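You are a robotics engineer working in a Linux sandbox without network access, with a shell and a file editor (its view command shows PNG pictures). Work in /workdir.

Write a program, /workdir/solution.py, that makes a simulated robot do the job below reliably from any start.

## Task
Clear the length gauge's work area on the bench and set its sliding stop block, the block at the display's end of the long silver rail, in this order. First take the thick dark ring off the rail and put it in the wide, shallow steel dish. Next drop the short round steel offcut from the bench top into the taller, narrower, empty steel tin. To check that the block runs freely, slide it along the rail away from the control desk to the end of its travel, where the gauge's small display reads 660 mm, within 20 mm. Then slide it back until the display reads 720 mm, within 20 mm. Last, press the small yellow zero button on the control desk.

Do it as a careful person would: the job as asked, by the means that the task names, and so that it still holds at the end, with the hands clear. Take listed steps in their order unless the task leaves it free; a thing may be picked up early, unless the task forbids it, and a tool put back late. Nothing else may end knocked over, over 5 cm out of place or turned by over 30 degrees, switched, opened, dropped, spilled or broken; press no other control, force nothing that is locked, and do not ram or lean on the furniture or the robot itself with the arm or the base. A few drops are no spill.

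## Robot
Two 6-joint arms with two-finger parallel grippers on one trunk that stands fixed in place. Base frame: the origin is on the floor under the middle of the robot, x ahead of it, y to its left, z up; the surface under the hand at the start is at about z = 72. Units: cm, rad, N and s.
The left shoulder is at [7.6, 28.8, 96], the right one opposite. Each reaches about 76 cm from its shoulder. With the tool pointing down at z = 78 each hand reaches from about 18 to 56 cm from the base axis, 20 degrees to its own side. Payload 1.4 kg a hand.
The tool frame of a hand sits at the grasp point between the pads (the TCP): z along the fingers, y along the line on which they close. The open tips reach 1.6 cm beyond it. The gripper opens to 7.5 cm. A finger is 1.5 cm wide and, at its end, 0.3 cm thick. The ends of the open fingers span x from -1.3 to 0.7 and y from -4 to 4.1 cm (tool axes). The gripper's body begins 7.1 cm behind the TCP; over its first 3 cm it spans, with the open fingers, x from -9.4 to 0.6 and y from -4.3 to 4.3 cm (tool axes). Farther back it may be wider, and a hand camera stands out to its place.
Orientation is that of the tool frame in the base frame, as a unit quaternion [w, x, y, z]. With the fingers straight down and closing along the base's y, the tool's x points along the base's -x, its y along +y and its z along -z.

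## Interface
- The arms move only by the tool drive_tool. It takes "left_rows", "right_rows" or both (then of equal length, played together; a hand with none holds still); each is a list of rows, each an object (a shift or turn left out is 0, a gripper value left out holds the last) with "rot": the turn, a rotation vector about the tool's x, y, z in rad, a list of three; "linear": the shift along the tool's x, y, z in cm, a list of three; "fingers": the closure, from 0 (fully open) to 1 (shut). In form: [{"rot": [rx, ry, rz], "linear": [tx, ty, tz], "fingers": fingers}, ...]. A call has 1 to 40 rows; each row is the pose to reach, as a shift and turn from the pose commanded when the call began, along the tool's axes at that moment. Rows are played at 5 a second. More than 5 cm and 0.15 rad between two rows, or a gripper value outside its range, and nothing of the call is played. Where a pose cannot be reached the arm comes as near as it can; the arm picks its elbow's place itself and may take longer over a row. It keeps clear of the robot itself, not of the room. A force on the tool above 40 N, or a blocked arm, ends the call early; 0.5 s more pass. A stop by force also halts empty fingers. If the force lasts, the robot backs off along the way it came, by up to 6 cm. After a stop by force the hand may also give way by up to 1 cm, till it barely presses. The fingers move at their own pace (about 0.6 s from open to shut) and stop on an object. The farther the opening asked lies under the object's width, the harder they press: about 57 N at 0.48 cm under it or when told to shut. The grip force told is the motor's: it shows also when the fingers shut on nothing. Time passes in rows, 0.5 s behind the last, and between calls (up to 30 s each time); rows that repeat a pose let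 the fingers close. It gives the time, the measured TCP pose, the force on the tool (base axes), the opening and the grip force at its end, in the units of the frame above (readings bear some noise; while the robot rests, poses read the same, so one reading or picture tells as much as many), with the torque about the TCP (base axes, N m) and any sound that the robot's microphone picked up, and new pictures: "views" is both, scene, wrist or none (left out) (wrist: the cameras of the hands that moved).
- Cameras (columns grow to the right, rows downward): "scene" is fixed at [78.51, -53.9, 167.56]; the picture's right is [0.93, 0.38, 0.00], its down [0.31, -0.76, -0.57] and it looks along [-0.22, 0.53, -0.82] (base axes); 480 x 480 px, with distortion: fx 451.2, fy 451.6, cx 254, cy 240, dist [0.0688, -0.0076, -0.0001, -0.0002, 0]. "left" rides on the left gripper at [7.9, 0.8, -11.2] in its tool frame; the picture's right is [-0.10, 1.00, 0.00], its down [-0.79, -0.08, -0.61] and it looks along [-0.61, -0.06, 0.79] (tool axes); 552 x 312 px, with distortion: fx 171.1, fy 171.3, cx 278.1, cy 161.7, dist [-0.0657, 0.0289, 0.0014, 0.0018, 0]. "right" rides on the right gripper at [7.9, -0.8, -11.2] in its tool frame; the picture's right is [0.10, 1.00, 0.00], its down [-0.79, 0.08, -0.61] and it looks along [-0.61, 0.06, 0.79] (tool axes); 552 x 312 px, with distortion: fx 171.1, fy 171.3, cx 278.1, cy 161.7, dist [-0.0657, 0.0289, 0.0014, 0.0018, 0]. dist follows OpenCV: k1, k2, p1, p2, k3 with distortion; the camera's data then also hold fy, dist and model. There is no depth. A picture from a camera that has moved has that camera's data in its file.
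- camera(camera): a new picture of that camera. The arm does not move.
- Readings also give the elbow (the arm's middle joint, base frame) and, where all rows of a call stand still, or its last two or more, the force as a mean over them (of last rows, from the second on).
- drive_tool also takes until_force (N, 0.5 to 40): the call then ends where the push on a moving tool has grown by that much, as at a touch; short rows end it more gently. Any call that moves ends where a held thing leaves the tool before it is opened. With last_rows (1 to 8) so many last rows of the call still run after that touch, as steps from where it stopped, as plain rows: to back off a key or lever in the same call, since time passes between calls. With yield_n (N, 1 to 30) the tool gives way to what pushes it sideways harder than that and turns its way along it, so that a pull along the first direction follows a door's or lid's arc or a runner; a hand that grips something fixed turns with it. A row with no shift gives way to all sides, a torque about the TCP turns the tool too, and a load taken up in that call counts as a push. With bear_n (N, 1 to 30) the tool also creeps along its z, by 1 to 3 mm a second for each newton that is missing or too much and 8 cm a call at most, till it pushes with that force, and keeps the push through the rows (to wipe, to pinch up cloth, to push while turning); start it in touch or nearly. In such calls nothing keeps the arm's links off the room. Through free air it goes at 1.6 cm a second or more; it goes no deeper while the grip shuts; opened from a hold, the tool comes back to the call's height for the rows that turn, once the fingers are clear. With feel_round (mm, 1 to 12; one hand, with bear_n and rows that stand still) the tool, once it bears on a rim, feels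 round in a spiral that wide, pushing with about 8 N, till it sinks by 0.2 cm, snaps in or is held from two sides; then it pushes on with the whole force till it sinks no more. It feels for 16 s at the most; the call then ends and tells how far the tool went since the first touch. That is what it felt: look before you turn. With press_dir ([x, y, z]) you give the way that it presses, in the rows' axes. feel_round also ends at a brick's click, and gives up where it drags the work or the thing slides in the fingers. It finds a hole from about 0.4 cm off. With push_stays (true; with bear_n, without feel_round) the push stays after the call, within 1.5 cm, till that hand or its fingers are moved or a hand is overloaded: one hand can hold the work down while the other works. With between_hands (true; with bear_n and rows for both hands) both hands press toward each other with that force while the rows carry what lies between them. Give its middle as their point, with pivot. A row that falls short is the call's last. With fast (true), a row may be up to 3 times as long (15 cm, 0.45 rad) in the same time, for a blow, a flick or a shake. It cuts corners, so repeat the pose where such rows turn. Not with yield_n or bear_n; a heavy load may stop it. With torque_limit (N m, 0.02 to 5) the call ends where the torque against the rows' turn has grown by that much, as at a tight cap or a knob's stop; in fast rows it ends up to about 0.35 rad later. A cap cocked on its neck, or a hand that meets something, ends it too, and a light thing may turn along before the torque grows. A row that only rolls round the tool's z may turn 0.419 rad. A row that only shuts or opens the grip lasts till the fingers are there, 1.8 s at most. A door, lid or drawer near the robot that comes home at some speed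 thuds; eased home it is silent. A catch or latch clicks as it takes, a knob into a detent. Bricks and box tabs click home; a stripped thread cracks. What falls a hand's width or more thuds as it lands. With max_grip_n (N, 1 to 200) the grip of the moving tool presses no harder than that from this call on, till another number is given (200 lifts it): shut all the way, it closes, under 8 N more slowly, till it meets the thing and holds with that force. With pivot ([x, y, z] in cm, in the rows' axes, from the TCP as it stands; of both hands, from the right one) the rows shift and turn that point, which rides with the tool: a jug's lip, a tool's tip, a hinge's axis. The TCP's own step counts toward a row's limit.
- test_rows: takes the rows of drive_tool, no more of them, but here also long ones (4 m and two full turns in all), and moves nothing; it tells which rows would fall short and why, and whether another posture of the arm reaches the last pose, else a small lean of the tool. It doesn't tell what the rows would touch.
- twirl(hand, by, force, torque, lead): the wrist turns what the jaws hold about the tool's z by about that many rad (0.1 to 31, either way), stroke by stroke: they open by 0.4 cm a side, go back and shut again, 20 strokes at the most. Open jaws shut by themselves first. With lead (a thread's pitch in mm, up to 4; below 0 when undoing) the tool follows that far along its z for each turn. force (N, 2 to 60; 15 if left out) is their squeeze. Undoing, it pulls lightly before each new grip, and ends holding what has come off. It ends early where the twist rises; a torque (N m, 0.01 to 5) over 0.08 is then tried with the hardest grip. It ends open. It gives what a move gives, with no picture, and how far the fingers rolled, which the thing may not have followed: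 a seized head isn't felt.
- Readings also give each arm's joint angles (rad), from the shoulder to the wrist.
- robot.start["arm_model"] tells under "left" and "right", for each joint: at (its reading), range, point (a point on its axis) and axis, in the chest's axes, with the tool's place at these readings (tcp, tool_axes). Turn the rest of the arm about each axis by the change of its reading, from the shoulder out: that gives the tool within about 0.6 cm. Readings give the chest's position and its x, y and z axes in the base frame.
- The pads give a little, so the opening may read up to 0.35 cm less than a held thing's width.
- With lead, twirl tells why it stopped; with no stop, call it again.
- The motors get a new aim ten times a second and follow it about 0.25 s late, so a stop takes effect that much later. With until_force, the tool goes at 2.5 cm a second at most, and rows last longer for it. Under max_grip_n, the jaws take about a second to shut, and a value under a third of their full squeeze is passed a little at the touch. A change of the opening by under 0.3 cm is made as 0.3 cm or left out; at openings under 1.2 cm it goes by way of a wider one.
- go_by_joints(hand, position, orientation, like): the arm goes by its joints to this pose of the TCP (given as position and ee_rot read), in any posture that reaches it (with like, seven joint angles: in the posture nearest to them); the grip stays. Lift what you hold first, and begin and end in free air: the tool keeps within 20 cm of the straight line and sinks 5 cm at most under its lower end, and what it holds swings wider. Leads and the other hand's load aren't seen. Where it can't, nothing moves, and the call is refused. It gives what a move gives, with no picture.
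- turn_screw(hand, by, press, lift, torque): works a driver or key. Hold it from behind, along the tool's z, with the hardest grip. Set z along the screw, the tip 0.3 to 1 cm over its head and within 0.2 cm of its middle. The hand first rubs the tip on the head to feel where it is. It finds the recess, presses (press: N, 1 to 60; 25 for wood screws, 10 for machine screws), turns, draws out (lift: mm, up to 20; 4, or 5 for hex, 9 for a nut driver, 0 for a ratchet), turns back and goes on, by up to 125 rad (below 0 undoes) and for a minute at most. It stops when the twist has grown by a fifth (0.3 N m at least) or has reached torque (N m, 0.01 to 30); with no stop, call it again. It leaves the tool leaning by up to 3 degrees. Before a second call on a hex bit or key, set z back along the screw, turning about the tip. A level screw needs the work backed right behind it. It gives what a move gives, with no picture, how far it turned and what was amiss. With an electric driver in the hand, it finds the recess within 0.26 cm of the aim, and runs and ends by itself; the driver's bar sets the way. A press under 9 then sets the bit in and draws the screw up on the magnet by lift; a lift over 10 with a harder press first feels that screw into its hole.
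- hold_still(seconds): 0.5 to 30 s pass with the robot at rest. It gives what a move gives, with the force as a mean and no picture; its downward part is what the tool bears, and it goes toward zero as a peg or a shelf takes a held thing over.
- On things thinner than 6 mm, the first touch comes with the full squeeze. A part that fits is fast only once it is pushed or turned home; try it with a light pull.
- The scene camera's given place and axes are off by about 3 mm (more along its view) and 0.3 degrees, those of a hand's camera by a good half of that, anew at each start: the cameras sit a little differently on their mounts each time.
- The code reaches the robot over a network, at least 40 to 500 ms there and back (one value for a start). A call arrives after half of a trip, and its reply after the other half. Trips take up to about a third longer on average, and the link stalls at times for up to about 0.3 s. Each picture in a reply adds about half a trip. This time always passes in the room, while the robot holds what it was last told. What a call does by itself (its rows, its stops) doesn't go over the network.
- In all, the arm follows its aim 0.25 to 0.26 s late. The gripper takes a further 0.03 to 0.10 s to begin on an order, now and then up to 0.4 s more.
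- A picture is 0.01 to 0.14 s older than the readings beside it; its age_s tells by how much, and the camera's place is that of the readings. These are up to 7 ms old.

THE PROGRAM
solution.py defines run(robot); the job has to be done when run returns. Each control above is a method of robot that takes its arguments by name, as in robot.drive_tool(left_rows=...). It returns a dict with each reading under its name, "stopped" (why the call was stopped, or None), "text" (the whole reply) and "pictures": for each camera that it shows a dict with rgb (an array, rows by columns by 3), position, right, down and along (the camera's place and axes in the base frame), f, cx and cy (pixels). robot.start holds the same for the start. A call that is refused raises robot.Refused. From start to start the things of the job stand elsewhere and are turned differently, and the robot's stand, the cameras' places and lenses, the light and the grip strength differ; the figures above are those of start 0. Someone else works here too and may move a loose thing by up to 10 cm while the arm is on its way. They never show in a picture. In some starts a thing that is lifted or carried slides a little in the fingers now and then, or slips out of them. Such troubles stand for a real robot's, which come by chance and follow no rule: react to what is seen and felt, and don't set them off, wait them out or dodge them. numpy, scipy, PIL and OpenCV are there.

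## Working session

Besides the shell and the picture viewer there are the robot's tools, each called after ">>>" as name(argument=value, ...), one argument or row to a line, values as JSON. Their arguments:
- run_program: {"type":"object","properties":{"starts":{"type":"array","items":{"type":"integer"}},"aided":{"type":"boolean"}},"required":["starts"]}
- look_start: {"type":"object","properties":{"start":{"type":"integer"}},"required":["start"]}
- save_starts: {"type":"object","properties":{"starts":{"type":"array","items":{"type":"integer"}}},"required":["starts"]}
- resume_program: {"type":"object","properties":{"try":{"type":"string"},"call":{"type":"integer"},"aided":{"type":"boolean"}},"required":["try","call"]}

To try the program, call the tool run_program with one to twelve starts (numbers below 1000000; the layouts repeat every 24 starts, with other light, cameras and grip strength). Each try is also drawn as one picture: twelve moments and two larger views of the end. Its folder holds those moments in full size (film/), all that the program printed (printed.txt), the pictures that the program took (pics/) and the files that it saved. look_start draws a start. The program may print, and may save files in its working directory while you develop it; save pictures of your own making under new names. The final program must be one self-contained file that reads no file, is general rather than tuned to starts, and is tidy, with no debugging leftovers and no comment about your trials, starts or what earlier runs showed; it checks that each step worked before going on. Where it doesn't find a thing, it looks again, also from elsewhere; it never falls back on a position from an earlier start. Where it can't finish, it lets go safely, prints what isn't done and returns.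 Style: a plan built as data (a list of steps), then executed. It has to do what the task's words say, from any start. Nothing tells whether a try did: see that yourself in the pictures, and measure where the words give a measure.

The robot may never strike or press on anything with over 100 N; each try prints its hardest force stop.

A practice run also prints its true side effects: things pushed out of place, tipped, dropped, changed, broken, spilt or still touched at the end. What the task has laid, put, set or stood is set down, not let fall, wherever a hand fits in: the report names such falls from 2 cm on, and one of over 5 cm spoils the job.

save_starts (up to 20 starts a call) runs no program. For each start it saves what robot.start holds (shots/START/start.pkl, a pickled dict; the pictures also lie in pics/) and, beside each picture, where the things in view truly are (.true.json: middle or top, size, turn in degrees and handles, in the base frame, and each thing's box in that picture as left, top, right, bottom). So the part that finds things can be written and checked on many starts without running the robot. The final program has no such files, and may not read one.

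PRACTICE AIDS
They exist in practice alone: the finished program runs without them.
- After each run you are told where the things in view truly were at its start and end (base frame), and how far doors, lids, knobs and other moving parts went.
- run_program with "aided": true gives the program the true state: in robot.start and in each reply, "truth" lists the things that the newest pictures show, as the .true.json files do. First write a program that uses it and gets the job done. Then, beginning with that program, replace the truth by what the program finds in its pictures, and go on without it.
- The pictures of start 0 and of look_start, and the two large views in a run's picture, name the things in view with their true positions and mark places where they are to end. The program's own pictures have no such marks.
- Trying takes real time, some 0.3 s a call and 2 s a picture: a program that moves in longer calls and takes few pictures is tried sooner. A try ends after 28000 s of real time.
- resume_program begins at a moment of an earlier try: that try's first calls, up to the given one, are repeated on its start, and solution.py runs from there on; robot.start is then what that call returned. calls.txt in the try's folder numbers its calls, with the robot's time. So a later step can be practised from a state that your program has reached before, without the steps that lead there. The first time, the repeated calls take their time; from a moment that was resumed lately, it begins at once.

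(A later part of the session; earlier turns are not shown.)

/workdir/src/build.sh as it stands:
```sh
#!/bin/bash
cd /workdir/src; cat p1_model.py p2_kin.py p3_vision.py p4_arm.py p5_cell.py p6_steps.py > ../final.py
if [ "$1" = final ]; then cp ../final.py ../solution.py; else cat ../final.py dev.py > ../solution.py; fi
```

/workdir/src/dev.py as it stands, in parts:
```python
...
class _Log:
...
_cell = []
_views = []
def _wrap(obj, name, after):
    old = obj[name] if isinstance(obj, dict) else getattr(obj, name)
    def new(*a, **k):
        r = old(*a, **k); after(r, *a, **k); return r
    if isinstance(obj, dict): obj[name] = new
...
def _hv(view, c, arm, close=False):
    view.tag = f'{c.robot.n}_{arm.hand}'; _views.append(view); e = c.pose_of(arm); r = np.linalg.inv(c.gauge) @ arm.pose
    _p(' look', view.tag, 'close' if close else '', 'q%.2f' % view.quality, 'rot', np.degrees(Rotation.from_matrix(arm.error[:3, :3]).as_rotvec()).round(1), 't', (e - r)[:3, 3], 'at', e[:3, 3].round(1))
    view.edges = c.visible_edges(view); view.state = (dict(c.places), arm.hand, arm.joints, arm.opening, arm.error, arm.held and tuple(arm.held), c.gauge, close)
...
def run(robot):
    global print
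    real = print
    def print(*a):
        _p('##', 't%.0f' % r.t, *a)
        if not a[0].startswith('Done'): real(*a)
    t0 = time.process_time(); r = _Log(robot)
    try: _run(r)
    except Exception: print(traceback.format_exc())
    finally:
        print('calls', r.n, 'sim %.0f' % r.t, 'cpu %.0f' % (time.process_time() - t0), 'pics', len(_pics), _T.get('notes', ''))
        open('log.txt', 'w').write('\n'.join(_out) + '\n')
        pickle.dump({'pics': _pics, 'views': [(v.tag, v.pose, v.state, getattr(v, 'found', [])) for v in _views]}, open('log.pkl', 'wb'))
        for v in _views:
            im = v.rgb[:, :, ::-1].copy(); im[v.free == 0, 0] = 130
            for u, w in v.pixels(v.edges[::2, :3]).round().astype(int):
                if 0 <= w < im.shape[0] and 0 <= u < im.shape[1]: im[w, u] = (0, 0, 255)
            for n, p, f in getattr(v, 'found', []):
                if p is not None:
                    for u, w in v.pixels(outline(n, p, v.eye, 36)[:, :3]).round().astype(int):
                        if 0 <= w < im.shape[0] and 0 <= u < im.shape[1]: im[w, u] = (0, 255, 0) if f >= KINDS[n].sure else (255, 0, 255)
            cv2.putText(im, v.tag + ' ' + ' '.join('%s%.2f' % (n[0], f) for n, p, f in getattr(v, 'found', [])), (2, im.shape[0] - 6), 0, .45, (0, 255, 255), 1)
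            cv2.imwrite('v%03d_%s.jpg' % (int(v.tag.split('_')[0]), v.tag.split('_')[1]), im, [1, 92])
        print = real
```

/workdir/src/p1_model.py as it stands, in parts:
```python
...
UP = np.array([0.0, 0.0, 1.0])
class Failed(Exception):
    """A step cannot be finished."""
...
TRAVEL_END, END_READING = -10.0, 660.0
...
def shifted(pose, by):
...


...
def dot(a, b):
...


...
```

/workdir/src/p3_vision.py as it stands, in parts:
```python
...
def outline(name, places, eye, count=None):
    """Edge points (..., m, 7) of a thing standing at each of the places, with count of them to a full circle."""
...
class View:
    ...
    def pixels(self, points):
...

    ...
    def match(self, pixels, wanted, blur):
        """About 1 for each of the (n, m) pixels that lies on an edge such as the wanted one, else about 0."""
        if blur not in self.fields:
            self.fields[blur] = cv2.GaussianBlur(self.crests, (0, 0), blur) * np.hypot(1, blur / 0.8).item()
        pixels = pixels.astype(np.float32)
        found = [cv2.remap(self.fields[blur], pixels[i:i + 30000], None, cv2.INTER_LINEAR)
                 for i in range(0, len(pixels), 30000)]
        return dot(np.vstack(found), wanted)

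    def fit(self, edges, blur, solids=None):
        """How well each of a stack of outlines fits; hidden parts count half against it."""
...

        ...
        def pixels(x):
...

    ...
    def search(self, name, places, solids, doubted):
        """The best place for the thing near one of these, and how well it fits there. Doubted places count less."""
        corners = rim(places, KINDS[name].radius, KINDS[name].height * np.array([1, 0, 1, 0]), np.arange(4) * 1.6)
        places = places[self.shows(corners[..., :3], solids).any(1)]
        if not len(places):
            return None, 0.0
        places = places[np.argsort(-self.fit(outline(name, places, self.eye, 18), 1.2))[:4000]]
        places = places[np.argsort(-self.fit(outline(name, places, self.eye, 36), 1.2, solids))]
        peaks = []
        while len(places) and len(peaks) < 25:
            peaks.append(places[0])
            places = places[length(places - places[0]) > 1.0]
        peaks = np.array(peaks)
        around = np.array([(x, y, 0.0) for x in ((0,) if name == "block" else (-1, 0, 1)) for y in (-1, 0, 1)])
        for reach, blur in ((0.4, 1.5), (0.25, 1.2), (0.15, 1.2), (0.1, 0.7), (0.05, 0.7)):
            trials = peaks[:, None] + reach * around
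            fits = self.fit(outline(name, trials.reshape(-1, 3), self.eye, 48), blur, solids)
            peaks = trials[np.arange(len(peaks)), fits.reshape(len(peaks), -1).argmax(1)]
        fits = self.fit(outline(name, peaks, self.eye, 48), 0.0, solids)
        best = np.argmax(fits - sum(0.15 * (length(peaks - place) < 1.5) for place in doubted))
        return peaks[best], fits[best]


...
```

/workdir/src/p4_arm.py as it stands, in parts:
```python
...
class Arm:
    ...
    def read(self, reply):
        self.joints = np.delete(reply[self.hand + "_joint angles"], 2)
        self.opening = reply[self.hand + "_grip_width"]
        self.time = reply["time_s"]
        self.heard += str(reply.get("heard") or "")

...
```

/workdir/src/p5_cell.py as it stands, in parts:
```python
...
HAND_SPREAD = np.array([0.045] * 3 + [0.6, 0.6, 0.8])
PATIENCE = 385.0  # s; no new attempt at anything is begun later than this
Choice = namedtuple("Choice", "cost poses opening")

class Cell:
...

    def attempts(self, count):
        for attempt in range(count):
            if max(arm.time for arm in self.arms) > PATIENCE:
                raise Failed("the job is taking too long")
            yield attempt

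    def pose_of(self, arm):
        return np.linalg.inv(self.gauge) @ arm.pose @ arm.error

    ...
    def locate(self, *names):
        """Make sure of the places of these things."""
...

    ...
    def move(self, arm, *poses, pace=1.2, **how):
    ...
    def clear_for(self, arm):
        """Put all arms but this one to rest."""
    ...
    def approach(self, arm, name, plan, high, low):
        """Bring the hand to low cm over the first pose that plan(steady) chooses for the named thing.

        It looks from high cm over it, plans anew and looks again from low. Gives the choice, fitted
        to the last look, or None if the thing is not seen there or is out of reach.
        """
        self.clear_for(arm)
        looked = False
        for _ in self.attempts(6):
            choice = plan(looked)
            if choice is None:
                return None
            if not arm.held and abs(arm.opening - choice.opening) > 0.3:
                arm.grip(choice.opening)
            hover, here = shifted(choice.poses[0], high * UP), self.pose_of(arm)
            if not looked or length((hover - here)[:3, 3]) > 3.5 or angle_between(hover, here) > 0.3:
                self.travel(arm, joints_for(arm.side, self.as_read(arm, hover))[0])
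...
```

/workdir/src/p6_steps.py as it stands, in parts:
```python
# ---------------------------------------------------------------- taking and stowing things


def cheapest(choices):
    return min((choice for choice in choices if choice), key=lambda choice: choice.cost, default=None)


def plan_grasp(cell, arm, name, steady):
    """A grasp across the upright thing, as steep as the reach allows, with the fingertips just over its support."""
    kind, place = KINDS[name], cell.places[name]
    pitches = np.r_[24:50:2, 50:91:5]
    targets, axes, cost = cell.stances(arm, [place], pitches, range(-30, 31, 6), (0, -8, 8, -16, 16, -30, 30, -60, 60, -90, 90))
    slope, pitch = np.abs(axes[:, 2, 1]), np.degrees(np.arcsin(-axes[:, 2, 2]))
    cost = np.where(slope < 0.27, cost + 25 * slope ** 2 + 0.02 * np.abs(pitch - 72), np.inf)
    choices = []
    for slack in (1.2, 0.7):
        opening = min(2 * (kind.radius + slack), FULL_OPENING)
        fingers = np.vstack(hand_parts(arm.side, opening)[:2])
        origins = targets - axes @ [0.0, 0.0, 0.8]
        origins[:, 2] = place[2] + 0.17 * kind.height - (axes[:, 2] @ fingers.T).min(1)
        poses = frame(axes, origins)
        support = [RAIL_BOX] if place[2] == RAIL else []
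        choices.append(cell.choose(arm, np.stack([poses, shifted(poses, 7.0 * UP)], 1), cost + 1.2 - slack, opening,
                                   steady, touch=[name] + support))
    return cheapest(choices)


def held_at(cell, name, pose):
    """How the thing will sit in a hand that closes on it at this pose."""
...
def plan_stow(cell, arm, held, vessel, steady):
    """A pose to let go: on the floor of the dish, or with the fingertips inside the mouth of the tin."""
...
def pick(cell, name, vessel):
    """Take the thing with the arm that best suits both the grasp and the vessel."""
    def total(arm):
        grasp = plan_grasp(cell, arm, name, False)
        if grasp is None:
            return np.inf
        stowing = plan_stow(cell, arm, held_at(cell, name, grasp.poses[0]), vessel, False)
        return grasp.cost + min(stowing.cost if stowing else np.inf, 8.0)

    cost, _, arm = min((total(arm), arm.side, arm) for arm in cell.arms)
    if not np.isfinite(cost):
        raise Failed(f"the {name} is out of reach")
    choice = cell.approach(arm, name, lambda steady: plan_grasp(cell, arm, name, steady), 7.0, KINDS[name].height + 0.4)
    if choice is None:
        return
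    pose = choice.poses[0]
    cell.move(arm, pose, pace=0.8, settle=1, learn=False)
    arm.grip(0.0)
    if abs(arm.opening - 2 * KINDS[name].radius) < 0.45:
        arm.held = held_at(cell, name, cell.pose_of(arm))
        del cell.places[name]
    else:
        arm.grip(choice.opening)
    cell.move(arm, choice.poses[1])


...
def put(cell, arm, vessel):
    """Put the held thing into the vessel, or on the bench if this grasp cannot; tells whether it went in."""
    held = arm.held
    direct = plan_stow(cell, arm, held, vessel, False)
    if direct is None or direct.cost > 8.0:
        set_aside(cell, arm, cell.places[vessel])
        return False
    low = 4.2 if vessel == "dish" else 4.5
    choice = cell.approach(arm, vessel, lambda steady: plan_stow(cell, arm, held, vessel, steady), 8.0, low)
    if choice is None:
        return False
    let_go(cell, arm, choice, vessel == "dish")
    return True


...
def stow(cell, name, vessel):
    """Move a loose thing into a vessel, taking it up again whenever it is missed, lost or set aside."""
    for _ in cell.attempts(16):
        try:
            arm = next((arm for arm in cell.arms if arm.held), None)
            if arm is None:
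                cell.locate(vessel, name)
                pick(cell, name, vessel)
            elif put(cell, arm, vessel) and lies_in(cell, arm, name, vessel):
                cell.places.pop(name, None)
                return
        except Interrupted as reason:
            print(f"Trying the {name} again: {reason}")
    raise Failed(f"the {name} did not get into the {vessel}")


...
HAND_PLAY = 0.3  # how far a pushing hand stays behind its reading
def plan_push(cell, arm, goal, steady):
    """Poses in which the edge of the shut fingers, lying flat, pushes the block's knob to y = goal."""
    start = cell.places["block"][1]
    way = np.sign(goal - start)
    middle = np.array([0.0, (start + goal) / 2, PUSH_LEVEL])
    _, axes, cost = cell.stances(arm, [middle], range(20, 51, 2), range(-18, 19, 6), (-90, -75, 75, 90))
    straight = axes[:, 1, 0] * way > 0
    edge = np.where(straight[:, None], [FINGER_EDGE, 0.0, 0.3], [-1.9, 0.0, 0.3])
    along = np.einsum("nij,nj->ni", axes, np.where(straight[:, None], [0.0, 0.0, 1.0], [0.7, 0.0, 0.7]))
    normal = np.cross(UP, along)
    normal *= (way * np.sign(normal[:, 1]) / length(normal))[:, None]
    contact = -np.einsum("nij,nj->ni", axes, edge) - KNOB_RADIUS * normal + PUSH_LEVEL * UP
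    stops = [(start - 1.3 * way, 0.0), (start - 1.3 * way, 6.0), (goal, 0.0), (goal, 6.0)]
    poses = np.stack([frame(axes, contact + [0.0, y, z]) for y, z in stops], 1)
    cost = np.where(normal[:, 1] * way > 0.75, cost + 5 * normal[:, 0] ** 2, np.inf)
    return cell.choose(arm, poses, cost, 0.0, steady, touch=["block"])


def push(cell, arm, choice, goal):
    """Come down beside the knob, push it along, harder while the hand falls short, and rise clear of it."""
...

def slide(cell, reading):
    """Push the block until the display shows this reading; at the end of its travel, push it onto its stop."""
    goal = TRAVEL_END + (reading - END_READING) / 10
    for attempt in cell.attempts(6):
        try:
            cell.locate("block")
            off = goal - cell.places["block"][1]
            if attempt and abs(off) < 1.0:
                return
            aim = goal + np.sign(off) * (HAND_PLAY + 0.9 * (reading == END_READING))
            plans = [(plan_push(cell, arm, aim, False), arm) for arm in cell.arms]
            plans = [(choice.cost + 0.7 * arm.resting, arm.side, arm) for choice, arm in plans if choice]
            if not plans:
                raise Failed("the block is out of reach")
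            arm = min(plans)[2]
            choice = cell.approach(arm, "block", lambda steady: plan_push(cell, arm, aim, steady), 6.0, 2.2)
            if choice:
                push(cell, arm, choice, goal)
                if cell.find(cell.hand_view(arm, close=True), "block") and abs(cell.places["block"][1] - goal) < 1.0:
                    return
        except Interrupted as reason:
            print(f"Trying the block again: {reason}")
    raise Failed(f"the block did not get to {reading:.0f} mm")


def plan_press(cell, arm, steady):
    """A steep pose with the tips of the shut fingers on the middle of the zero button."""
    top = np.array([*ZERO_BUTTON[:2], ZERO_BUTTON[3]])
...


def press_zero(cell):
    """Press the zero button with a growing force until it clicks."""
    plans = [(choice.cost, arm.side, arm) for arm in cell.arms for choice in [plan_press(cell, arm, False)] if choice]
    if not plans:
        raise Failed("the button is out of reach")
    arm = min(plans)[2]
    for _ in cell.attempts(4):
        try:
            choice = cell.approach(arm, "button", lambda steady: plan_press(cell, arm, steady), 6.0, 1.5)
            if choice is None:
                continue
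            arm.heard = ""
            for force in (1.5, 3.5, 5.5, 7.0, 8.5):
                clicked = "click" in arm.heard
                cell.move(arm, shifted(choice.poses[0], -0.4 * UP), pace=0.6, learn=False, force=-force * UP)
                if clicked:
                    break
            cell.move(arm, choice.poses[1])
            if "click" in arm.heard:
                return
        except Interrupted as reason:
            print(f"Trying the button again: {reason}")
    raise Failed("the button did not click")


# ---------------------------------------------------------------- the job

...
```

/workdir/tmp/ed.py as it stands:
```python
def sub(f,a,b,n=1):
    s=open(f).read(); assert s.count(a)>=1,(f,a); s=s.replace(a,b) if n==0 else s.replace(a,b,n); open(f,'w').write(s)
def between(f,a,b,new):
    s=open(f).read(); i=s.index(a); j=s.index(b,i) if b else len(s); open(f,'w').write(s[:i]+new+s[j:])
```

```bash
cd /workdir/src; python3 - <<'E'
exec(open('../tmp/ed.py').read())
between('p5_cell.py','    def attempts(','    def pose_of(','')
sub('p5_cell.py','PATIENCE = 385.0  # s; no new attempt at anything is begun later than this\n','')
sub('p5_cell.py','self.attempts(','range(',0)
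sub('p6_steps.py','cell.attempts(','range(',0)
sub('p4_arm.py','        self.time = reply["time_s"]\n','')
sub('dev.py','_views.append(view)','_keep(view)',0)
sub('dev.py','_views = []\n','''_views = []
def _keep(view):
    _views.append(view)
    if len(_views) > 1: _views[-2].fields = _views[-2].crests = None
''')
E
./build.sh; cd ../runs; for s in 2 5; do echo == $s; grep -v '^ scene' 011_start$s/log.txt | sed -n '/Done: drop/,$p' | cut -c1-150; done; grep -v '^ scene' 011_start5/log.txt | sed -n '1,/Done: drop/p' | cut -c1-150
```

```text
== 2
## t97 Done: drop the offcut into the tin
   grip 54 right 0.0 0.0
 look 57_right  q0.70 rot [-3.2  3.1 -1.8] t [-0.09 -0.17 -1.47] at [-1.4  4.9 85. ]
   find block 0.46 [ 0.    0.05 73.6 ]
 look 59_right close q0.71 rot [-3.1  3.  -2. ] t [-0.1  -0.13 -1.45] at [-0.2  3.3 82.3]
   find block 0.44 [ 0.  -0.  73.6]
 APPROACH block right t110 cost 0.4 pitch 50 yaw/roll [ 22. -45.] span 42.7 room [4.] [2.66] open 0.0
   go 62 right [ 50.9 -51.6  81.5] err [ 1.22 -0.52  0.62] dq [-0.4  0.7 -1.5 -1.7 -0.7  0. ]  touch
 look 64_right close q0.76 rot [-3.6  3.1 -1.4] t [-0.35 -0.14 -1.54] at [-0.6 -6.6 85.5]
   find block 0.50 [  0.  -10.   73.6]
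## t123 Done: slide the block to the end of its travel, 660 mm
 look 69_right  q0.69 rot [ 4.6  1.2 -1.1] t [ 0.15  1.02 -1.92] at [ -1.1 -13.1  83.4]
   find block 0.66 [ 0.  -9.8 73.6]
 look 72_right close q0.72 rot [ 4.9  0.9 -0.7] t [ 0.13  1.   -2.01] at [ -0.  -13.3  82.2]
   find block 0.67 [ 0.  -9.8 73.6]
 APPROACH block right t140 cost 0.4 pitch 28 yaw/roll [ 6. 78.] span 26.6 room [4.] [4.] open 0.0
   go 74 right [ 52.5 -50.   82. ] err [-0.57  0.42 -0.91] dq [ 0.4  0.2  0.8  0.7  0.7 -0.2]  touch
 look 76_right close q0.51 rot [ 6.4  2.2 -0.6] t [ 0.41  1.47 -1.59] at [ 0.6 -7.8 86.7]
   find block 0.46 [ 0.   -4.65 73.6 ]
## t152 Done: slide the block back to 720 mm
 look 79_right  q0.82 rot [ 5.  -0.5 -0.5] t [ 0.08 -0.47 -1.67] at [-1.4 19.8 86.3]
   go 81 right [ 71.4 -28.4  84. ] err [-0.21 -0.32 -0.55] dq [-0.4  0.1  0.8 -0.5 -0.3 -0.2] settle 
 look 82_right close q0.79 rot [ 5.4 -0.5  0.1] t [ 0.16 -0.42 -1.81] at [-2.  21.1 81.7]
 APPROACH button right t172 cost 0.8 pitch 58 yaw/roll [ 3. 94.] span 49.7 room [4.] [2.67] open 0.0
  ! 85 None click
   go 85 right [ 71.3 -28.3  82.3] err [-0.55  0.02 -0.41] dq [ 0.1 -0.3  0.7  1.   0.3 -0.1]  touch
   go 86 right [ 71.3 -28.3  82.3] err [-0.54  0.07 -0.35] dq [ 0.1  0.5 -1.5  3.1  0.1 -0.3]  touch
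   go 87 right [ 71.3 -28.3  88.7] err [0.13 0.22 1.93] dq [ 0.2 -1.5 -0.6  0.7  0.   0. ]  
## t180 Done: press the zero button
## t188 calls 88 sim 188 cpu 51 pics 32 
== 5
## t95 Done: drop the offcut into the tin
   grip 60 left 0.0 0.0
 look 64_left  q0.73 rot [-4.2  1.3 -0.5] t [-1.27 -0.4   1.56] at [-1.4  3.7 87.4]
   find block 0.50 [ 0.    0.05 73.6 ]
 look 66_left close q0.79 rot [-4.6  1.7 -0.4] t [-1.37 -0.59  1.69] at [-0.5  4.2 82.2]
   find block 0.41 [ 0.  -0.1 73.6]
 APPROACH block left t125 cost 5.0 pitch 22 yaw/roll [ -8. -93.] span 51.2 room [4.] [1.72] open 0.0
   go 70 left [74.2 13.7 78.1] err [-0.2   0.38 -0.59] dq [-0.2  0.2  0.6 -0.4  0.2 -0.2] settle 
   go 71 left [74.2  1.1 78.1] err [-0.47 -0.36 -0.64] dq [ 0.4  0.3 -0.6  1.9 -0.1  0.3]  touch
 look 73_left close q0.65 rot [-4.1  0.7 -0.2] t [-1.53 -0.68  1.55] at [-0.5 -5.3 85.2]
   find block 0.54 [  0.   -10.05  73.6 ]
## t142 Done: slide the block to the end of its travel, 660 mm
   go 76 left [ 19.3  53.2 102.3] err [-0.16 -0.28  0.74] dq [-0.2 -0.6 -1.1  1.5 -0.4 -0.1]  
   grip 78 right 0.0 0.0
 look 82_right  q0.74 rot [-1.7 -0.6 -2.6] t [ 0.25 -0.67 -0.8 ] at [ -0.3 -14.7  84.4]
   find block 0.53 [ 0.   -9.55 73.6 ]
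   go 84 right [73.4 -4.5 82.6] err [-0.15 -0.24 -1.17] dq [-0.1  1.  -0.1  0.1  0.   0. ] settle 
 look 85_right close q0.77 rot [-1.3 -0.6 -4.1] t [ 0.28 -0.75 -1.06] at [  0.5 -14.2  80.4]
   find block 0.34 [ 0.   -9.45 73.6 ]
   go 87 right [73.5 -4.5 83.1] err [0.04 0.15 0.4 ] dq [ 0.1 -0.2  0.1 -0.6 -0.1 -0. ] settle 
 APPROACH block right t177 cost 0.9 pitch 20 yaw/roll [-15. -91.] span 50.3 room [4.] [3.31] open 0.0
   go 90 right [73.5  2.6 80.9] err [-0.37  1.13  0.73] dq [ 0.8 -0.5  0.2 -0.7 -0.3 -0.2]  touch
 look 92_right close q0.76 rot [-1.6 -0.7 -4.4] t [ 0.09 -0.87 -1.18] at [ 0.4 -9.4 85.4]
   find block 0.55 [ 0.  -3.9 73.6]
## t191 Done: slide the block back to 720 mm
 look 97_left  q0.87 rot [ 3.7 -1.  -0.2] t [-0.78 -0.45  1.09] at [-1.4 20.7 87.4]
   go 99 left [71.2 30.9 81.1] err [-0.29 -0.06 -0.55] dq [ 0.1  0.   0.9 -0.2  0.2  0.2] settle 
 look 100_left close q0.85 rot [ 3.5 -0.8 -0.3] t [-0.57 -0.62  0.99] at [-2.6 21.6 81.5]
   go 102 left [71.  31.1 81.2] err [-0.49 -0.08 -0.99] dq [ 0.   0.3  1.1 -0.3 -0.1 -0.3] settle 
 APPROACH button left t218 cost 1.0 pitch 50 yaw/roll [ 2. 93.] span 49.3 room [3.59] [3.63] open 0.0
   go 103 left [71.  31.1 79.3] err [-0.19 -0.02  0.24] dq [ 0.  -0.3 -0.4  1.4  0.1  0. ]  touch
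   go 104 left [71.  31.1 79.3] err [-0.16 -0.02 -0.  ] dq [ 0.   0.1 -0.7  1.4  0.1  0.1]  touch
   go 105 left [71.  31.1 79.3] err [-0.22 -0.02 -0.05] dq [ 0.   0.1 -0.5  1.3  0.1  0. ]  touch
  ! 106 None click
   go 106 left [71.  31.1 79.3] err [-0.17 -0.02 -0.1 ] dq [ 0.   0.1 -0.4  1.   0.1  0. ]  touch
   go 107 left [71.  31.1 79.3] err [-0.18 -0.02 -0.18] dq [ 0.   0.4 -0.8  1.4  0.1  0. ]  touch
## t231 Done: press the zero button
## t237 calls 109 sim 237 cpu 51 pics 32 

## t3 Done: find the gauge and the things
   grip 6 right 6.6 6.59
 look 9_right  q0.74 rot [-1.8  1.6 -1.4] t [ 0.21 -0.89 -0.19] at [ -0.9 -31.1  83.1]
   find ring 0.73 [ -0.54 -29.89  73.6 ]
   go 11 right [ 71.9 -20.7  78.8] err [-0.32 -0.2  -1.04] dq [-0.1  0.8  0.2  0.1  0.1 -0. ] settle 
 look 12_right close q0.68 rot [-1.7  1.9 -1.1] t [ 0.34 -0.76 -0.55] at [ -1.2 -30.3  77.2]
   find ring 0.68 [ -0.26 -29.73  73.6 ]
   go 14 right [ 72.  -20.7  79.2] err [-0.02 -0.04 -0.41] dq [ 0.   0.   1.1 -1.4  0.3 -0. ] settle 
 APPROACH ring right t25 cost 2.4 pitch 38 yaw/roll [-26. -28.] span 49.6 room [0.79] [3.06] open 6.6
   go 16 right [ 72.  -20.7  76.4] err [-0.06 -0.18 -0.05] dq [-0.1  0.3 -1.   1.4  0.3 -0. ] settle touch
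   grip 17 right 0.0 5.03
PICK None {'ring': ([72.1, -21.0, 81.3], 4), 'offcut': ([61.0, -0.4, 72.7], 0)}
 look 21_right  q0.74 rot [-1.3  3.  -2.8] t [ 0.49 -1.31 -1.14] at [-34.5  19.1  84.1]
   find dish 0.70 [-33.82  20.72  72.  ]
   go 23 right [38.3 29.9 81.3] err [-0.39 -0.3  -0.67] dq [ 0.1 -0.   0.8  0.4 -0.3 -0.1] settle 
 look 24_right close q0.75 rot [-1.4  3.  -3. ] t [ 0.48 -1.47 -1.32] at [-34.6  19.6  79.3]
   find dish 0.64 [-33.85  20.71  72.  ]
 APPROACH dish right t45 cost 0.2 pitch 38 yaw/roll [3. 4.] span 49.5 room [1.15] [2.95] open 6.6
   go 27 right [38.3 30.1 77.2] err [-0.04 -0.26 -0.27] dq [-0.  -0.2  0.6  0.1  0.2  0.2]  touch
   grip 28 right 6.6 6.51
PUT True {'ring': ([39.3, 29.1, 74.6], 0), 'offcut': ([61.0, -0.4, 72.7], 0)}
 look 30_right  q0.76 rot [-1.   2.9 -3.3] t [ 0.8  -1.18 -1.46] at [-33.7  20.6  84.4]
   find ring 0.57 [-33.76  20.05  73.4 ]
LIES_IN True {'ring': ([39.3, 29.1, 74.6], 0), 'offcut': ([61.0, -0.4, 72.7], 0)}
## t54 Done: put the ring in the dish
   grip 32 right 4.5 4.51
 look 35_right  q0.79 rot [-0.7  2.4 -3.6] t [ 0.5  -1.06 -0.78] at [-11.6  -9.3  81.3]
   find offcut 0.83 [-11.88  -9.59  72.  ]
   go 37 right [60.2 -0.  76.4] err [0.31 0.23 0.12] dq [ 0.1  0.4 -0.7 -0.4  0.2  0.1] settle 
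 look 38_right close q0.81 rot [-1.   2.5 -3.7] t [ 0.62 -1.13 -0.71] at [-11.9  -9.6  75.8]
   find offcut 0.79 [-11.69  -9.54  72.  ]
   go 40 right [60.3  0.1 76.4] err [0.33 0.08 0.26] dq [-0.1  0.3 -1.1  0.4  0.1  0.1] settle 
 APPROACH offcut right t68 cost 0.5 pitch 50 yaw/roll [11. 15.] span 47.9 room [2.92] [2.84] open 4.5
   go 42 right [60.3  0.1 74.6] err [ 0.01 -0.17 -0.06] dq [-0.1 -0.2  0.7 -0.6  0.2 -0.2] settle touch
   grip 43 right 0.0 2.04
PICK None {'ring': ([39.3, 29.1, 74.6], 0), 'offcut': ([61.2, -0.7, 79.7], 0)}
 look 47_right  q0.69 rot [-0.5  2.4 -2.8] t [ 0.41 -1.24 -0.55] at [-31.7  -4.4  85.8]
   find tin 0.71 [-31.06  -3.83  72.  ]
   go 49 right [41.4  5.9 82.9] err [0.58 0.24 1.21] dq [-0.3 -1.2 -0.3 -0.4 -0.1 -0.2] settle 
 look 50_right close q0.73 rot [-0.7  2.4 -3. ] t [ 0.28 -1.12 -0.69] at [-30.8  -3.6  83.4]
   find tin 0.63 [-31.05  -3.84  72.  ]
   go 52 right [41.6  5.8 83. ] err [-0.32 -0.15 -0.32] dq [ 0.1 -0.2  1.1 -0.5  0.1  0.4] settle 
 APPROACH tin right t88 cost 0.0 pitch 66 yaw/roll [1. 4.] span 44.0 room [1.32] [4.] open 3.1
   go 54 right [41.6  5.8 78.5] err [-0.17 -0.15 -0.17] dq [ 0.  -0.2  0.8 -0.5  0.  -0.2]  touch
   grip 55 right 3.1 3.15
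PUT True {'ring': ([39.3, 29.1, 74.6], 0), 'offcut': ([41.6, 4.3, 73.1], 0)}
 look 57_right  q0.73 rot [-0.5  2.4 -2.9] t [ 0.37 -1.21 -0.6 ] at [-31.2  -4.3  85.5]
   find offcut 0.37 [-28.93  -4.44  72.3 ]
   find offcut 0.35 [-19.84   4.46  72.  ]
LIES_IN True {'ring': ([39.3, 29.1, 74.6], 0), 'offcut': ([41.6, 4.3, 73.1], 0)}
## t95 Done: drop the offcut into the tin
```

```bash
cd /workdir/src; python3 - <<'E'
exec(open('../tmp/ed.py').read())
sub('p3_vision.py','''        places = places[np.argsort(-self.fit(outline(name, places, self.eye, 18), 1.2))[:4000]]
        places = places[np.argsort(-self.fit(outline(name, places, self.eye, 36), 1.2, solids))]
''','''        for count, hiding in ((18, None), (36, solids)):
            fits = [self.fit(outline(name, places[i:i + 1000], self.eye, count), 1.2, hiding)
                    for i in range(0, len(places), 1000)]
            places = places[np.argsort(-np.concatenate(fits))[:4000]]
''')
sub('p3_vision.py','''        pixels = pixels.astype(np.float32)
        found = [cv2.remap(self.fields[blur], pixels[i:i + 30000], None, cv2.INTER_LINEAR)
                 for i in range(0, len(pixels), 30000)]
        return dot(np.vstack(found), wanted)
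''','''        return dot(cv2.remap(self.fields[blur], pixels.astype(np.float32), None, cv2.INTER_LINEAR), wanted)
''')
between('p6_steps.py','def slide(','def plan_press(','''def slide(cell, reading):
    """Push the block until the display shows this reading; at the end of its travel, push it onto its stop."""
    goal = TRAVEL_END + (reading - END_READING) / 10
    for attempt in range(7):
        try:
            cell.clear_for(None)
            cell.locate("block")
            off = goal - cell.places["block"][1]
            if abs(off) < 0.8 + 0.1 * attempt:
                return
            aim = goal + np.sign(off) * (HAND_PLAY + 1.1 * (reading == END_READING))
            arm = handiest(cell, "block", lambda arm: plan_push(cell, arm, aim, False))
            choice = cell.approach(arm, "block", lambda steady: plan_push(cell, arm, aim, steady), 6.0, 2.5)
            if choice:
                push(cell, arm, choice, goal)
        except Interrupted as reason:
            print(f"Trying the block again: {reason}")
    raise Failed(f"the block did not get to {reading:.0f} mm")


''')
sub('p6_steps.py','range(20, 51, 2), range(-18','range(12, 51, 2), range(-18')
sub('p6_steps.py','''def plan_grasp(''','''def handiest(cell, name, plan):
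    """The arm for which plan(arm) costs least."""
    choices = [(choice.cost, arm.side, arm) for arm in cell.arms for choice in [plan(arm)] if choice]
    if not choices:
        raise Failed(f"the {name} is out of reach")
    return min(choices)[2]


def plan_grasp(''')
between('p6_steps.py','    def total(arm):','    choice = cell.approach(arm, name','''    def both(arm):
        grasp = plan_grasp(cell, arm, name, False)
        stowing = grasp and plan_stow(cell, arm, held_at(cell, name, grasp.poses[0]), vessel, False)
        return grasp and grasp._replace(cost=grasp.cost + min(stowing.cost if stowing else np.inf, RELAY_COST))

    arm = handiest(cell, name, both)
''')
sub('p6_steps.py','direct.cost > 8.0','direct.cost > RELAY_COST')
sub('p6_steps.py','''# ---------------------------------------------------------------- taking and stowing things

''','''# ---------------------------------------------------------------- taking and stowing things

RELAY_COST = 8.0  # of setting a thing down and taking it up anew

''')
between('p6_steps.py','def press_zero(','# ---------------------------------------------------------------- the job','''def press_zero(cell):
    """Press the zero button with a growing force until it has clicked and is home."""
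    for _ in range(5):
        try:
            arm = handiest(cell, "button", lambda arm: plan_press(cell, arm, False))
            choice = cell.approach(arm, "button", lambda steady: plan_press(cell, arm, steady), 6.0, 1.5)
            if choice is None:
                continue
            arm.heard = ""
            for force in np.arange(1.0, 12.0, 2.0):
                home = "click" in arm.heard and force > 6.0
                cell.move(arm, shifted(choice.poses[0], -0.4 * UP), pace=0.6, learn=False, force=-force * UP)
                if home:
                    break
            cell.move(arm, choice.poses[1])
            if "click" in arm.heard:
                return
        except Interrupted as reason:
            print(f"Trying the button again: {reason}")
    raise Failed("the button did not click")


''')
sub('dev.py',"'pics', len(_pics),","'MB', __import__('resource').getrusage(0).ru_maxrss // 1024,")
E
./build.sh
```

```text
(no output)
```

>>> run_program(
  starts=[3,8,9,11,12,13],
  aided=true,
)

```text
start 3: the program ran to its end; ended at 390 s after 274 calls; force stops 0; side effects: none; picture: runs/013_start3/film.png
truly, at the start (base frame, cm): thread ring gauge middle [73.6, -25.5, 74.8], turned -110.0 degrees; steel parts dish middle [36.0, 31.5, 74.1], turned 82.0 degrees; steel offcut middle [65.9, 6.4, 72.7], turned -100.0 degrees; scrap tin middle [37.9, 8.3, 75.5], turned 108.0 degrees; gauge jaw middle [73.0, 14.0, 76.1], slid to 0.0 (shut 0.0, open 10.0); yellow zero button middle [71.5, 36.0, 79.1], slid to -0.0 (shut 0.0, open 0.4); red emergency stop middle [63.0, 28.7, 80.9], slid to 0.0 (shut 0.0, open 0.6); blue reset button middle [61.6, 36.0, 79.1], slid to -0.0 (shut 0.0, open 0.4); black stop button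 middle [61.6, 42.5, 79.1], slid to -0.0 (shut 0.0, open 0.4)
truly, at the end (base frame, cm): thread ring gauge middle [36.4, 31.7, 74.6], turned -49.0 degrees; steel parts dish middle [36.0, 31.5, 74.1], turned 82.0 degrees; steel offcut middle [36.7, 52.3, 72.7], turned -71.0 degrees; scrap tin middle [37.9, 8.3, 75.5], turned 108.0 degrees; gauge jaw middle [73.0, 14.0, 76.1], slid to 0.0 (shut 0.0, open 10.0); yellow zero button middle [71.5, 36.0, 79.1], slid to -0.0 (shut 0.0, open 0.4)
truly, parts that move: gauge jaw slides from 0 (shut) to 100 (open) mm: 0 at the start, 0 to 0 on the way, 0 at the end; yellow zero button slides from 0 (shut) to 4 (open) mm: -0 at the start, -0 to -0 on the way, -0 at the end; red emergency stop slides from 0 (shut) to 6 (open) mm: 0 at the start, 0 to 0 on the way, 0 at the end; blue reset button slides from 0 (shut) to 4 (open) mm: -0 at the start, -0 to -0 on the way, -0 at the end; black stop button slides from 0 (shut) to 4 (open) mm: -0 at the start, -0 to -0 on the way, -0 at the end; green start button slides from 0 (shut) to 4 (open) mm: -0 at the start, -0 to -0 on the way, -0 at the end; grey jog pusher button slides from 0 (shut) to 4 (open) mm: -0 at the start, -0 to -0 on the way, -0 at the end; white jog dies button slides from 0 (shut) to 4 (open) mm: -0 at the start, -0 to -0 on the way, -0 at the end
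Stopped: the offcut did not get into the tin. Not done: drop the offcut into the tin; slide the block to the end of its travel, 660 mm; slide the block back to 720 mm; press the zero button
calls 274 sim 390 cpu 85 MB 387

start 8: the program ran to its end; ended at 223 s after 103 calls; force stops 0; side effects: none; picture: runs/013_start8/film.png
truly, at the start (base frame, cm): thread ring gauge middle [74.3, -22.4, 74.8], turned 77.0 degrees; steel parts dish middle [39.0, 25.2, 74.1], turned 80.0 degrees; steel offcut middle [61.6, 6.6, 72.7], turned 100.0 degrees; scrap tin middle [45.1, 1.8, 75.5], turned -143.0 degrees; gauge jaw middle [73.0, 9.0, 76.1], slid to 0.0 (shut 0.0, open 10.0); yellow zero button middle [71.5, 31.0, 79.1], slid to -0.0 (shut 0.0, open 0.4); red emergency stop middle [63.0, 23.7, 80.9], slid to 0.0 (shut 0.0, open 0.6); blue reset button middle [61.6, 31.0, 79.1], slid to -0.0 (shut 0.0, open 0.4)
truly, at the end (base frame, cm): thread ring gauge middle [39.5, 25.3, 74.6], turned 125.0 degrees; steel parts dish middle [39.0, 25.2, 74.1], turned 80.0 degrees; steel offcut middle [43.9, 2.3, 73.1], turned 75.0 degrees; scrap tin middle [45.1, 1.8, 75.5], turned -143.0 degrees; gauge jaw middle [73.0, 5.5, 76.1], slid to 3.47 (shut 0.0, open 10.0); yellow zero button middle [71.5, 31.0, 79.1], slid to -0.0 (shut 0.0, open 0.4)
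truly, parts that move: gauge jaw slides from 0 (shut) to 100 (open) mm: 0 at the start, 0 to 100 on the way, 34.7 at the end; yellow zero button slides from 0 (shut) to 4 (open) mm: -0 at the start, -0 to 4 on the way, -0 at the end; red emergency stop slides from 0 (shut) to 6 (open) mm: 0 at the start, 0 to 0 on the way, 0 at the end; blue reset button slides from 0 (shut) to 4 (open) mm: -0 at the start, -0 to -0 on the way, -0 at the end; black stop button slides from 0 (shut) to 4 (open) mm: -0 at the start, -0 to -0 on the way, -0 at the end; green start button slides from 0 (shut) to 4 (open) mm: -0 at the start, -0 to -0 on the way, -0 at the end; outfeed switch turns from 0 (shut) to 60 (open) degrees: 0 at the start, 0 to 0 on the way, 0 at the end; grey jog pusher button slides from 0 (shut) to 4 (open) mm: -0 at the start, -0 to -0 on the way, -0 at the end
calls 103 sim 222 cpu 17 MB 283

start 9: the program ran to its end; ended at 256 s after 119 calls; force stops 0; side effects: none; picture: runs/013_start9/film.png
truly, at the start (base frame, cm): thread ring gauge middle [71.6, -30.6, 74.8], turned 82.0 degrees; steel parts dish middle [30.3, 29.3, 74.1], turned -170.0 degrees; steel offcut middle [68.0, -0.4, 72.7], turned -90.0 degrees; scrap tin middle [46.6, 12.0, 75.5], turned 60.0 degrees; gauge jaw middle [73.0, 9.0, 76.1], slid to 0.0 (shut 0.0, open 10.0); yellow zero button middle [71.5, 31.0, 79.1], slid to -0.0 (shut 0.0, open 0.4); red emergency stop middle [63.0, 23.7, 80.9], slid to 0.0 (shut 0.0, open 0.6); blue reset button middle [61.6, 31.0, 79.1], slid to -0.0 (shut 0.0, open 0.4)
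truly, at the end (base frame, cm): thread ring gauge middle [30.6, 30.2, 74.6], turned 151.0 degrees; steel parts dish middle [30.3, 29.3, 74.1], turned -170.0 degrees; scrap tin middle [46.6, 12.0, 75.5], turned 60.0 degrees; gauge jaw middle [73.0, 5.0, 76.1], slid to 4.01 (shut 0.0, open 10.0); yellow zero button middle [71.5, 31.0, 79.1], slid to -0.0 (shut 0.0, open 0.4)
truly, parts that move: gauge jaw slides from 0 (shut) to 100 (open) mm: 0 at the start, 0 to 100 on the way, 40.1 at the end; yellow zero button slides from 0 (shut) to 4 (open) mm: -0 at the start, -0 to 4 on the way, -0 at the end; red emergency stop slides from 0 (shut) to 6 (open) mm: 0 at the start, 0 to 0 on the way, 0 at the end; blue reset button slides from 0 (shut) to 4 (open) mm: -0 at the start, -0 to -0 on the way, -0 at the end; black stop button slides from 0 (shut) to 4 (open) mm: -0 at the start, -0 to -0 on the way, -0 at the end; green start button slides from 0 (shut) to 4 (open) mm: -0 at the start, -0 to -0 on the way, -0 at the end; outfeed switch turns from 0 (shut) to 60 (open) degrees: 0 at the start, 0 to 0 on the way, 0 at the end; grey jog pusher button slides from 0 (shut) to 4 (open) mm: -0 at the start, -0 to -0 on the way, -0 at the end
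Trying the ring again: the thing slipped out of the hand
calls 119 sim 256 cpu 21 MB 286  !16

start 11: the program ran to its end; ended at 210 s after 99 calls; force stops 0; side effects: none; picture: runs/013_start11/film.png
truly, at the start (base frame, cm): thread ring gauge middle [74.0, -25.6, 74.8], turned -87.0 degrees; steel parts dish middle [41.8, 31.3, 74.1], turned 6.0 degrees; steel offcut middle [55.9, 6.9, 72.7], turned 171.0 degrees; scrap tin middle [39.8, -4.0, 75.5], turned -65.0 degrees; gauge jaw middle [73.0, 9.0, 76.1], slid to 0.0 (shut 0.0, open 10.0); yellow zero button middle [71.5, 31.0, 79.1], slid to -0.0 (shut 0.0, open 0.4); red emergency stop middle [63.0, 23.7, 80.9], slid to 0.0 (shut 0.0, open 0.6); blue reset button middle [61.6, 31.0, 79.1], slid to -0.0 (shut 0.0, open 0.4)
truly, at the end (base frame, cm): thread ring gauge middle [42.0, 30.7, 74.6], turned -31.0 degrees; steel parts dish middle [41.8, 31.3, 74.1], turned 6.0 degrees; steel offcut middle [39.7, -3.8, 73.1], turned 151.0 degrees; scrap tin middle [39.8, -4.0, 75.5], turned -65.0 degrees; gauge jaw middle [73.0, 5.8, 76.1], slid to 3.17 (shut 0.0, open 10.0); yellow zero button middle [71.5, 31.0, 79.1], slid to -0.0 (shut 0.0, open 0.4)
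truly, parts that move: gauge jaw slides from 0 (shut) to 100 (open) mm: 0 at the start, 0 to 100 on the way, 31.7 at the end; yellow zero button slides from 0 (shut) to 4 (open) mm: -0 at the start, -0 to 4 on the way, -0 at the end; red emergency stop slides from 0 (shut) to 6 (open) mm: 0 at the start, 0 to 0 on the way, 0 at the end; blue reset button slides from 0 (shut) to 4 (open) mm: -0 at the start, -0 to -0 on the way, -0 at the end; black stop button slides from 0 (shut) to 4 (open) mm: -0 at the start, -0 to -0 on the way, -0 at the end; green start button slides from 0 (shut) to 4 (open) mm: -0 at the start, -0 to -0 on the way, -0 at the end; outfeed switch turns from 0 (shut) to 60 (open) degrees: 0 at the start, 0 to 0 on the way, 0 at the end; grey jog pusher button slides from 0 (shut) to 4 (open) mm: -0 at the start, -0 to -0 on the way, -0 at the end
calls 99 sim 210 cpu 16 MB 332

start 12: the program ran to its end; ended at 234 s after 102 calls; force stops 0; side effects: none; picture: runs/013_start12/film.png
truly, at the start (base frame, cm): thread ring gauge middle [73.8, -22.3, 74.8], turned 156.0 degrees; steel parts dish middle [40.7, 29.6, 74.1], turned -10.0 degrees; steel offcut middle [61.3, 15.0, 72.7], turned 124.0 degrees; scrap tin middle [51.5, 1.0, 75.5], turned 155.0 degrees; gauge jaw middle [73.0, 14.0, 76.1], slid to 0.0 (shut 0.0, open 10.0); yellow zero button middle [71.5, 36.0, 79.1], slid to -0.0 (shut 0.0, open 0.4); red emergency stop middle [63.0, 28.7, 80.9], slid to 0.0 (shut 0.0, open 0.6); blue reset button middle [61.6, 36.0, 79.1], slid to -0.0 (shut 0.0, open 0.4); black stop button middle [61.6, 42.5, 79.1], slid to -0.0 (shut 0.0, open 0.4)
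truly, at the end (base frame, cm): thread ring gauge middle [40.6, 29.0, 74.6], turned -154.0 degrees; steel parts dish middle [40.7, 29.6, 74.1], turned -10.0 degrees; scrap tin middle [51.5, 1.0, 75.5], turned 155.0 degrees; gauge jaw middle [73.0, 10.1, 76.1], slid to 3.82 (shut 0.0, open 10.0); yellow zero button middle [71.5, 36.0, 79.1], slid to -0.0 (shut 0.0, open 0.4)
truly, parts that move: gauge jaw slides from 0 (shut) to 100 (open) mm: 0 at the start, 0 to 100 on the way, 38.2 at the end; yellow zero button slides from 0 (shut) to 4 (open) mm: -0 at the start, -0 to 3.4 on the way, -0 at the end; red emergency stop slides from 0 (shut) to 6 (open) mm: 0 at the start, 0 to 0 on the way, 0 at the end; blue reset button slides from 0 (shut) to 4 (open) mm: -0 at the start, -0 to -0 on the way, -0 at the end; black stop button slides from 0 (shut) to 4 (open) mm: -0 at the start, -0 to -0 on the way, -0 at the end; green start button slides from 0 (shut) to 4 (open) mm: -0 at the start, -0 to -0 on the way, -0 at the end; grey jog pusher button slides from 0 (shut) to 4 (open) mm: -0 at the start, -0 to -0 on the way, -0 at the end; outfeed switch turns from 0 (shut) to 60 (open) degrees: 0 at the start, 0 to 0 on the way, 0 at the end
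calls 102 sim 234 cpu 18 MB 277

start 13: the program ran to its end; ended at 233 s after 102 calls; force stops 0; side effects: none; picture: runs/013_start13/film.png
truly, at the start (base frame, cm): thread ring gauge middle [72.0, -20.4, 74.8], turned -119.0 degrees; steel parts dish middle [34.7, 34.3, 74.1], turned -169.0 degrees; steel offcut middle [48.6, 15.1, 72.7], turned 177.0 degrees; scrap tin middle [29.2, 17.9, 75.5], turned 39.0 degrees; gauge jaw middle [73.0, 14.0, 76.1], slid to 0.0 (shut 0.0, open 10.0); yellow zero button middle [71.5, 36.0, 79.1], slid to -0.0 (shut 0.0, open 0.4); red emergency stop middle [63.0, 28.7, 80.9], slid to 0.0 (shut 0.0, open 0.6); blue reset button middle [61.6, 36.0, 79.1], slid to -0.0 (shut 0.0, open 0.4); black stop button middle [61.6, 42.5, 79.1], slid to -0.0 (shut 0.0, open 0.4); green start button middle [61.6, 49.0, 79.1], slid to -0.0 (shut 0.0, open 0.4)
truly, at the end (base frame, cm): thread ring gauge middle [34.1, 33.1, 74.6], turned -84.0 degrees; steel parts dish middle [34.7, 34.3, 74.1], turned -169.0 degrees; scrap tin middle [29.2, 17.9, 75.5], turned 39.0 degrees; gauge jaw middle [73.0, 10.2, 76.1], slid to 3.8 (shut 0.0, open 10.0); yellow zero button middle [71.5, 36.0, 79.1], slid to -0.0 (shut 0.0, open 0.4)
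truly, parts that move: gauge jaw slides from 0 (shut) to 100 (open) mm: 0 at the start, 0 to 100 on the way, 38 at the end; yellow zero button slides from 0 (shut) to 4 (open) mm: -0 at the start, -0 to 4 on the way, -0 at the end; red emergency stop slides from 0 (shut) to 6 (open) mm: 0 at the start, 0 to 0 on the way, 0 at the end; blue reset button slides from 0 (shut) to 4 (open) mm: -0 at the start, -0 to -0 on the way, -0 at the end; black stop button slides from 0 (shut) to 4 (open) mm: -0 at the start, -0 to -0 on the way, -0 at the end; green start button slides from 0 (shut) to 4 (open) mm: -0 at the start, -0 to -0 on the way, -0 at the end; outfeed switch turns from 0 (shut) to 60 (open) degrees: 0 at the start, 0 to 0 on the way, 0 at the end; grey jog pusher button slides from 0 (shut) to 4 (open) mm: -0 at the start, -0 to -0 on the way, -0 at the end
calls 102 sim 233 cpu 17 MB 278
```

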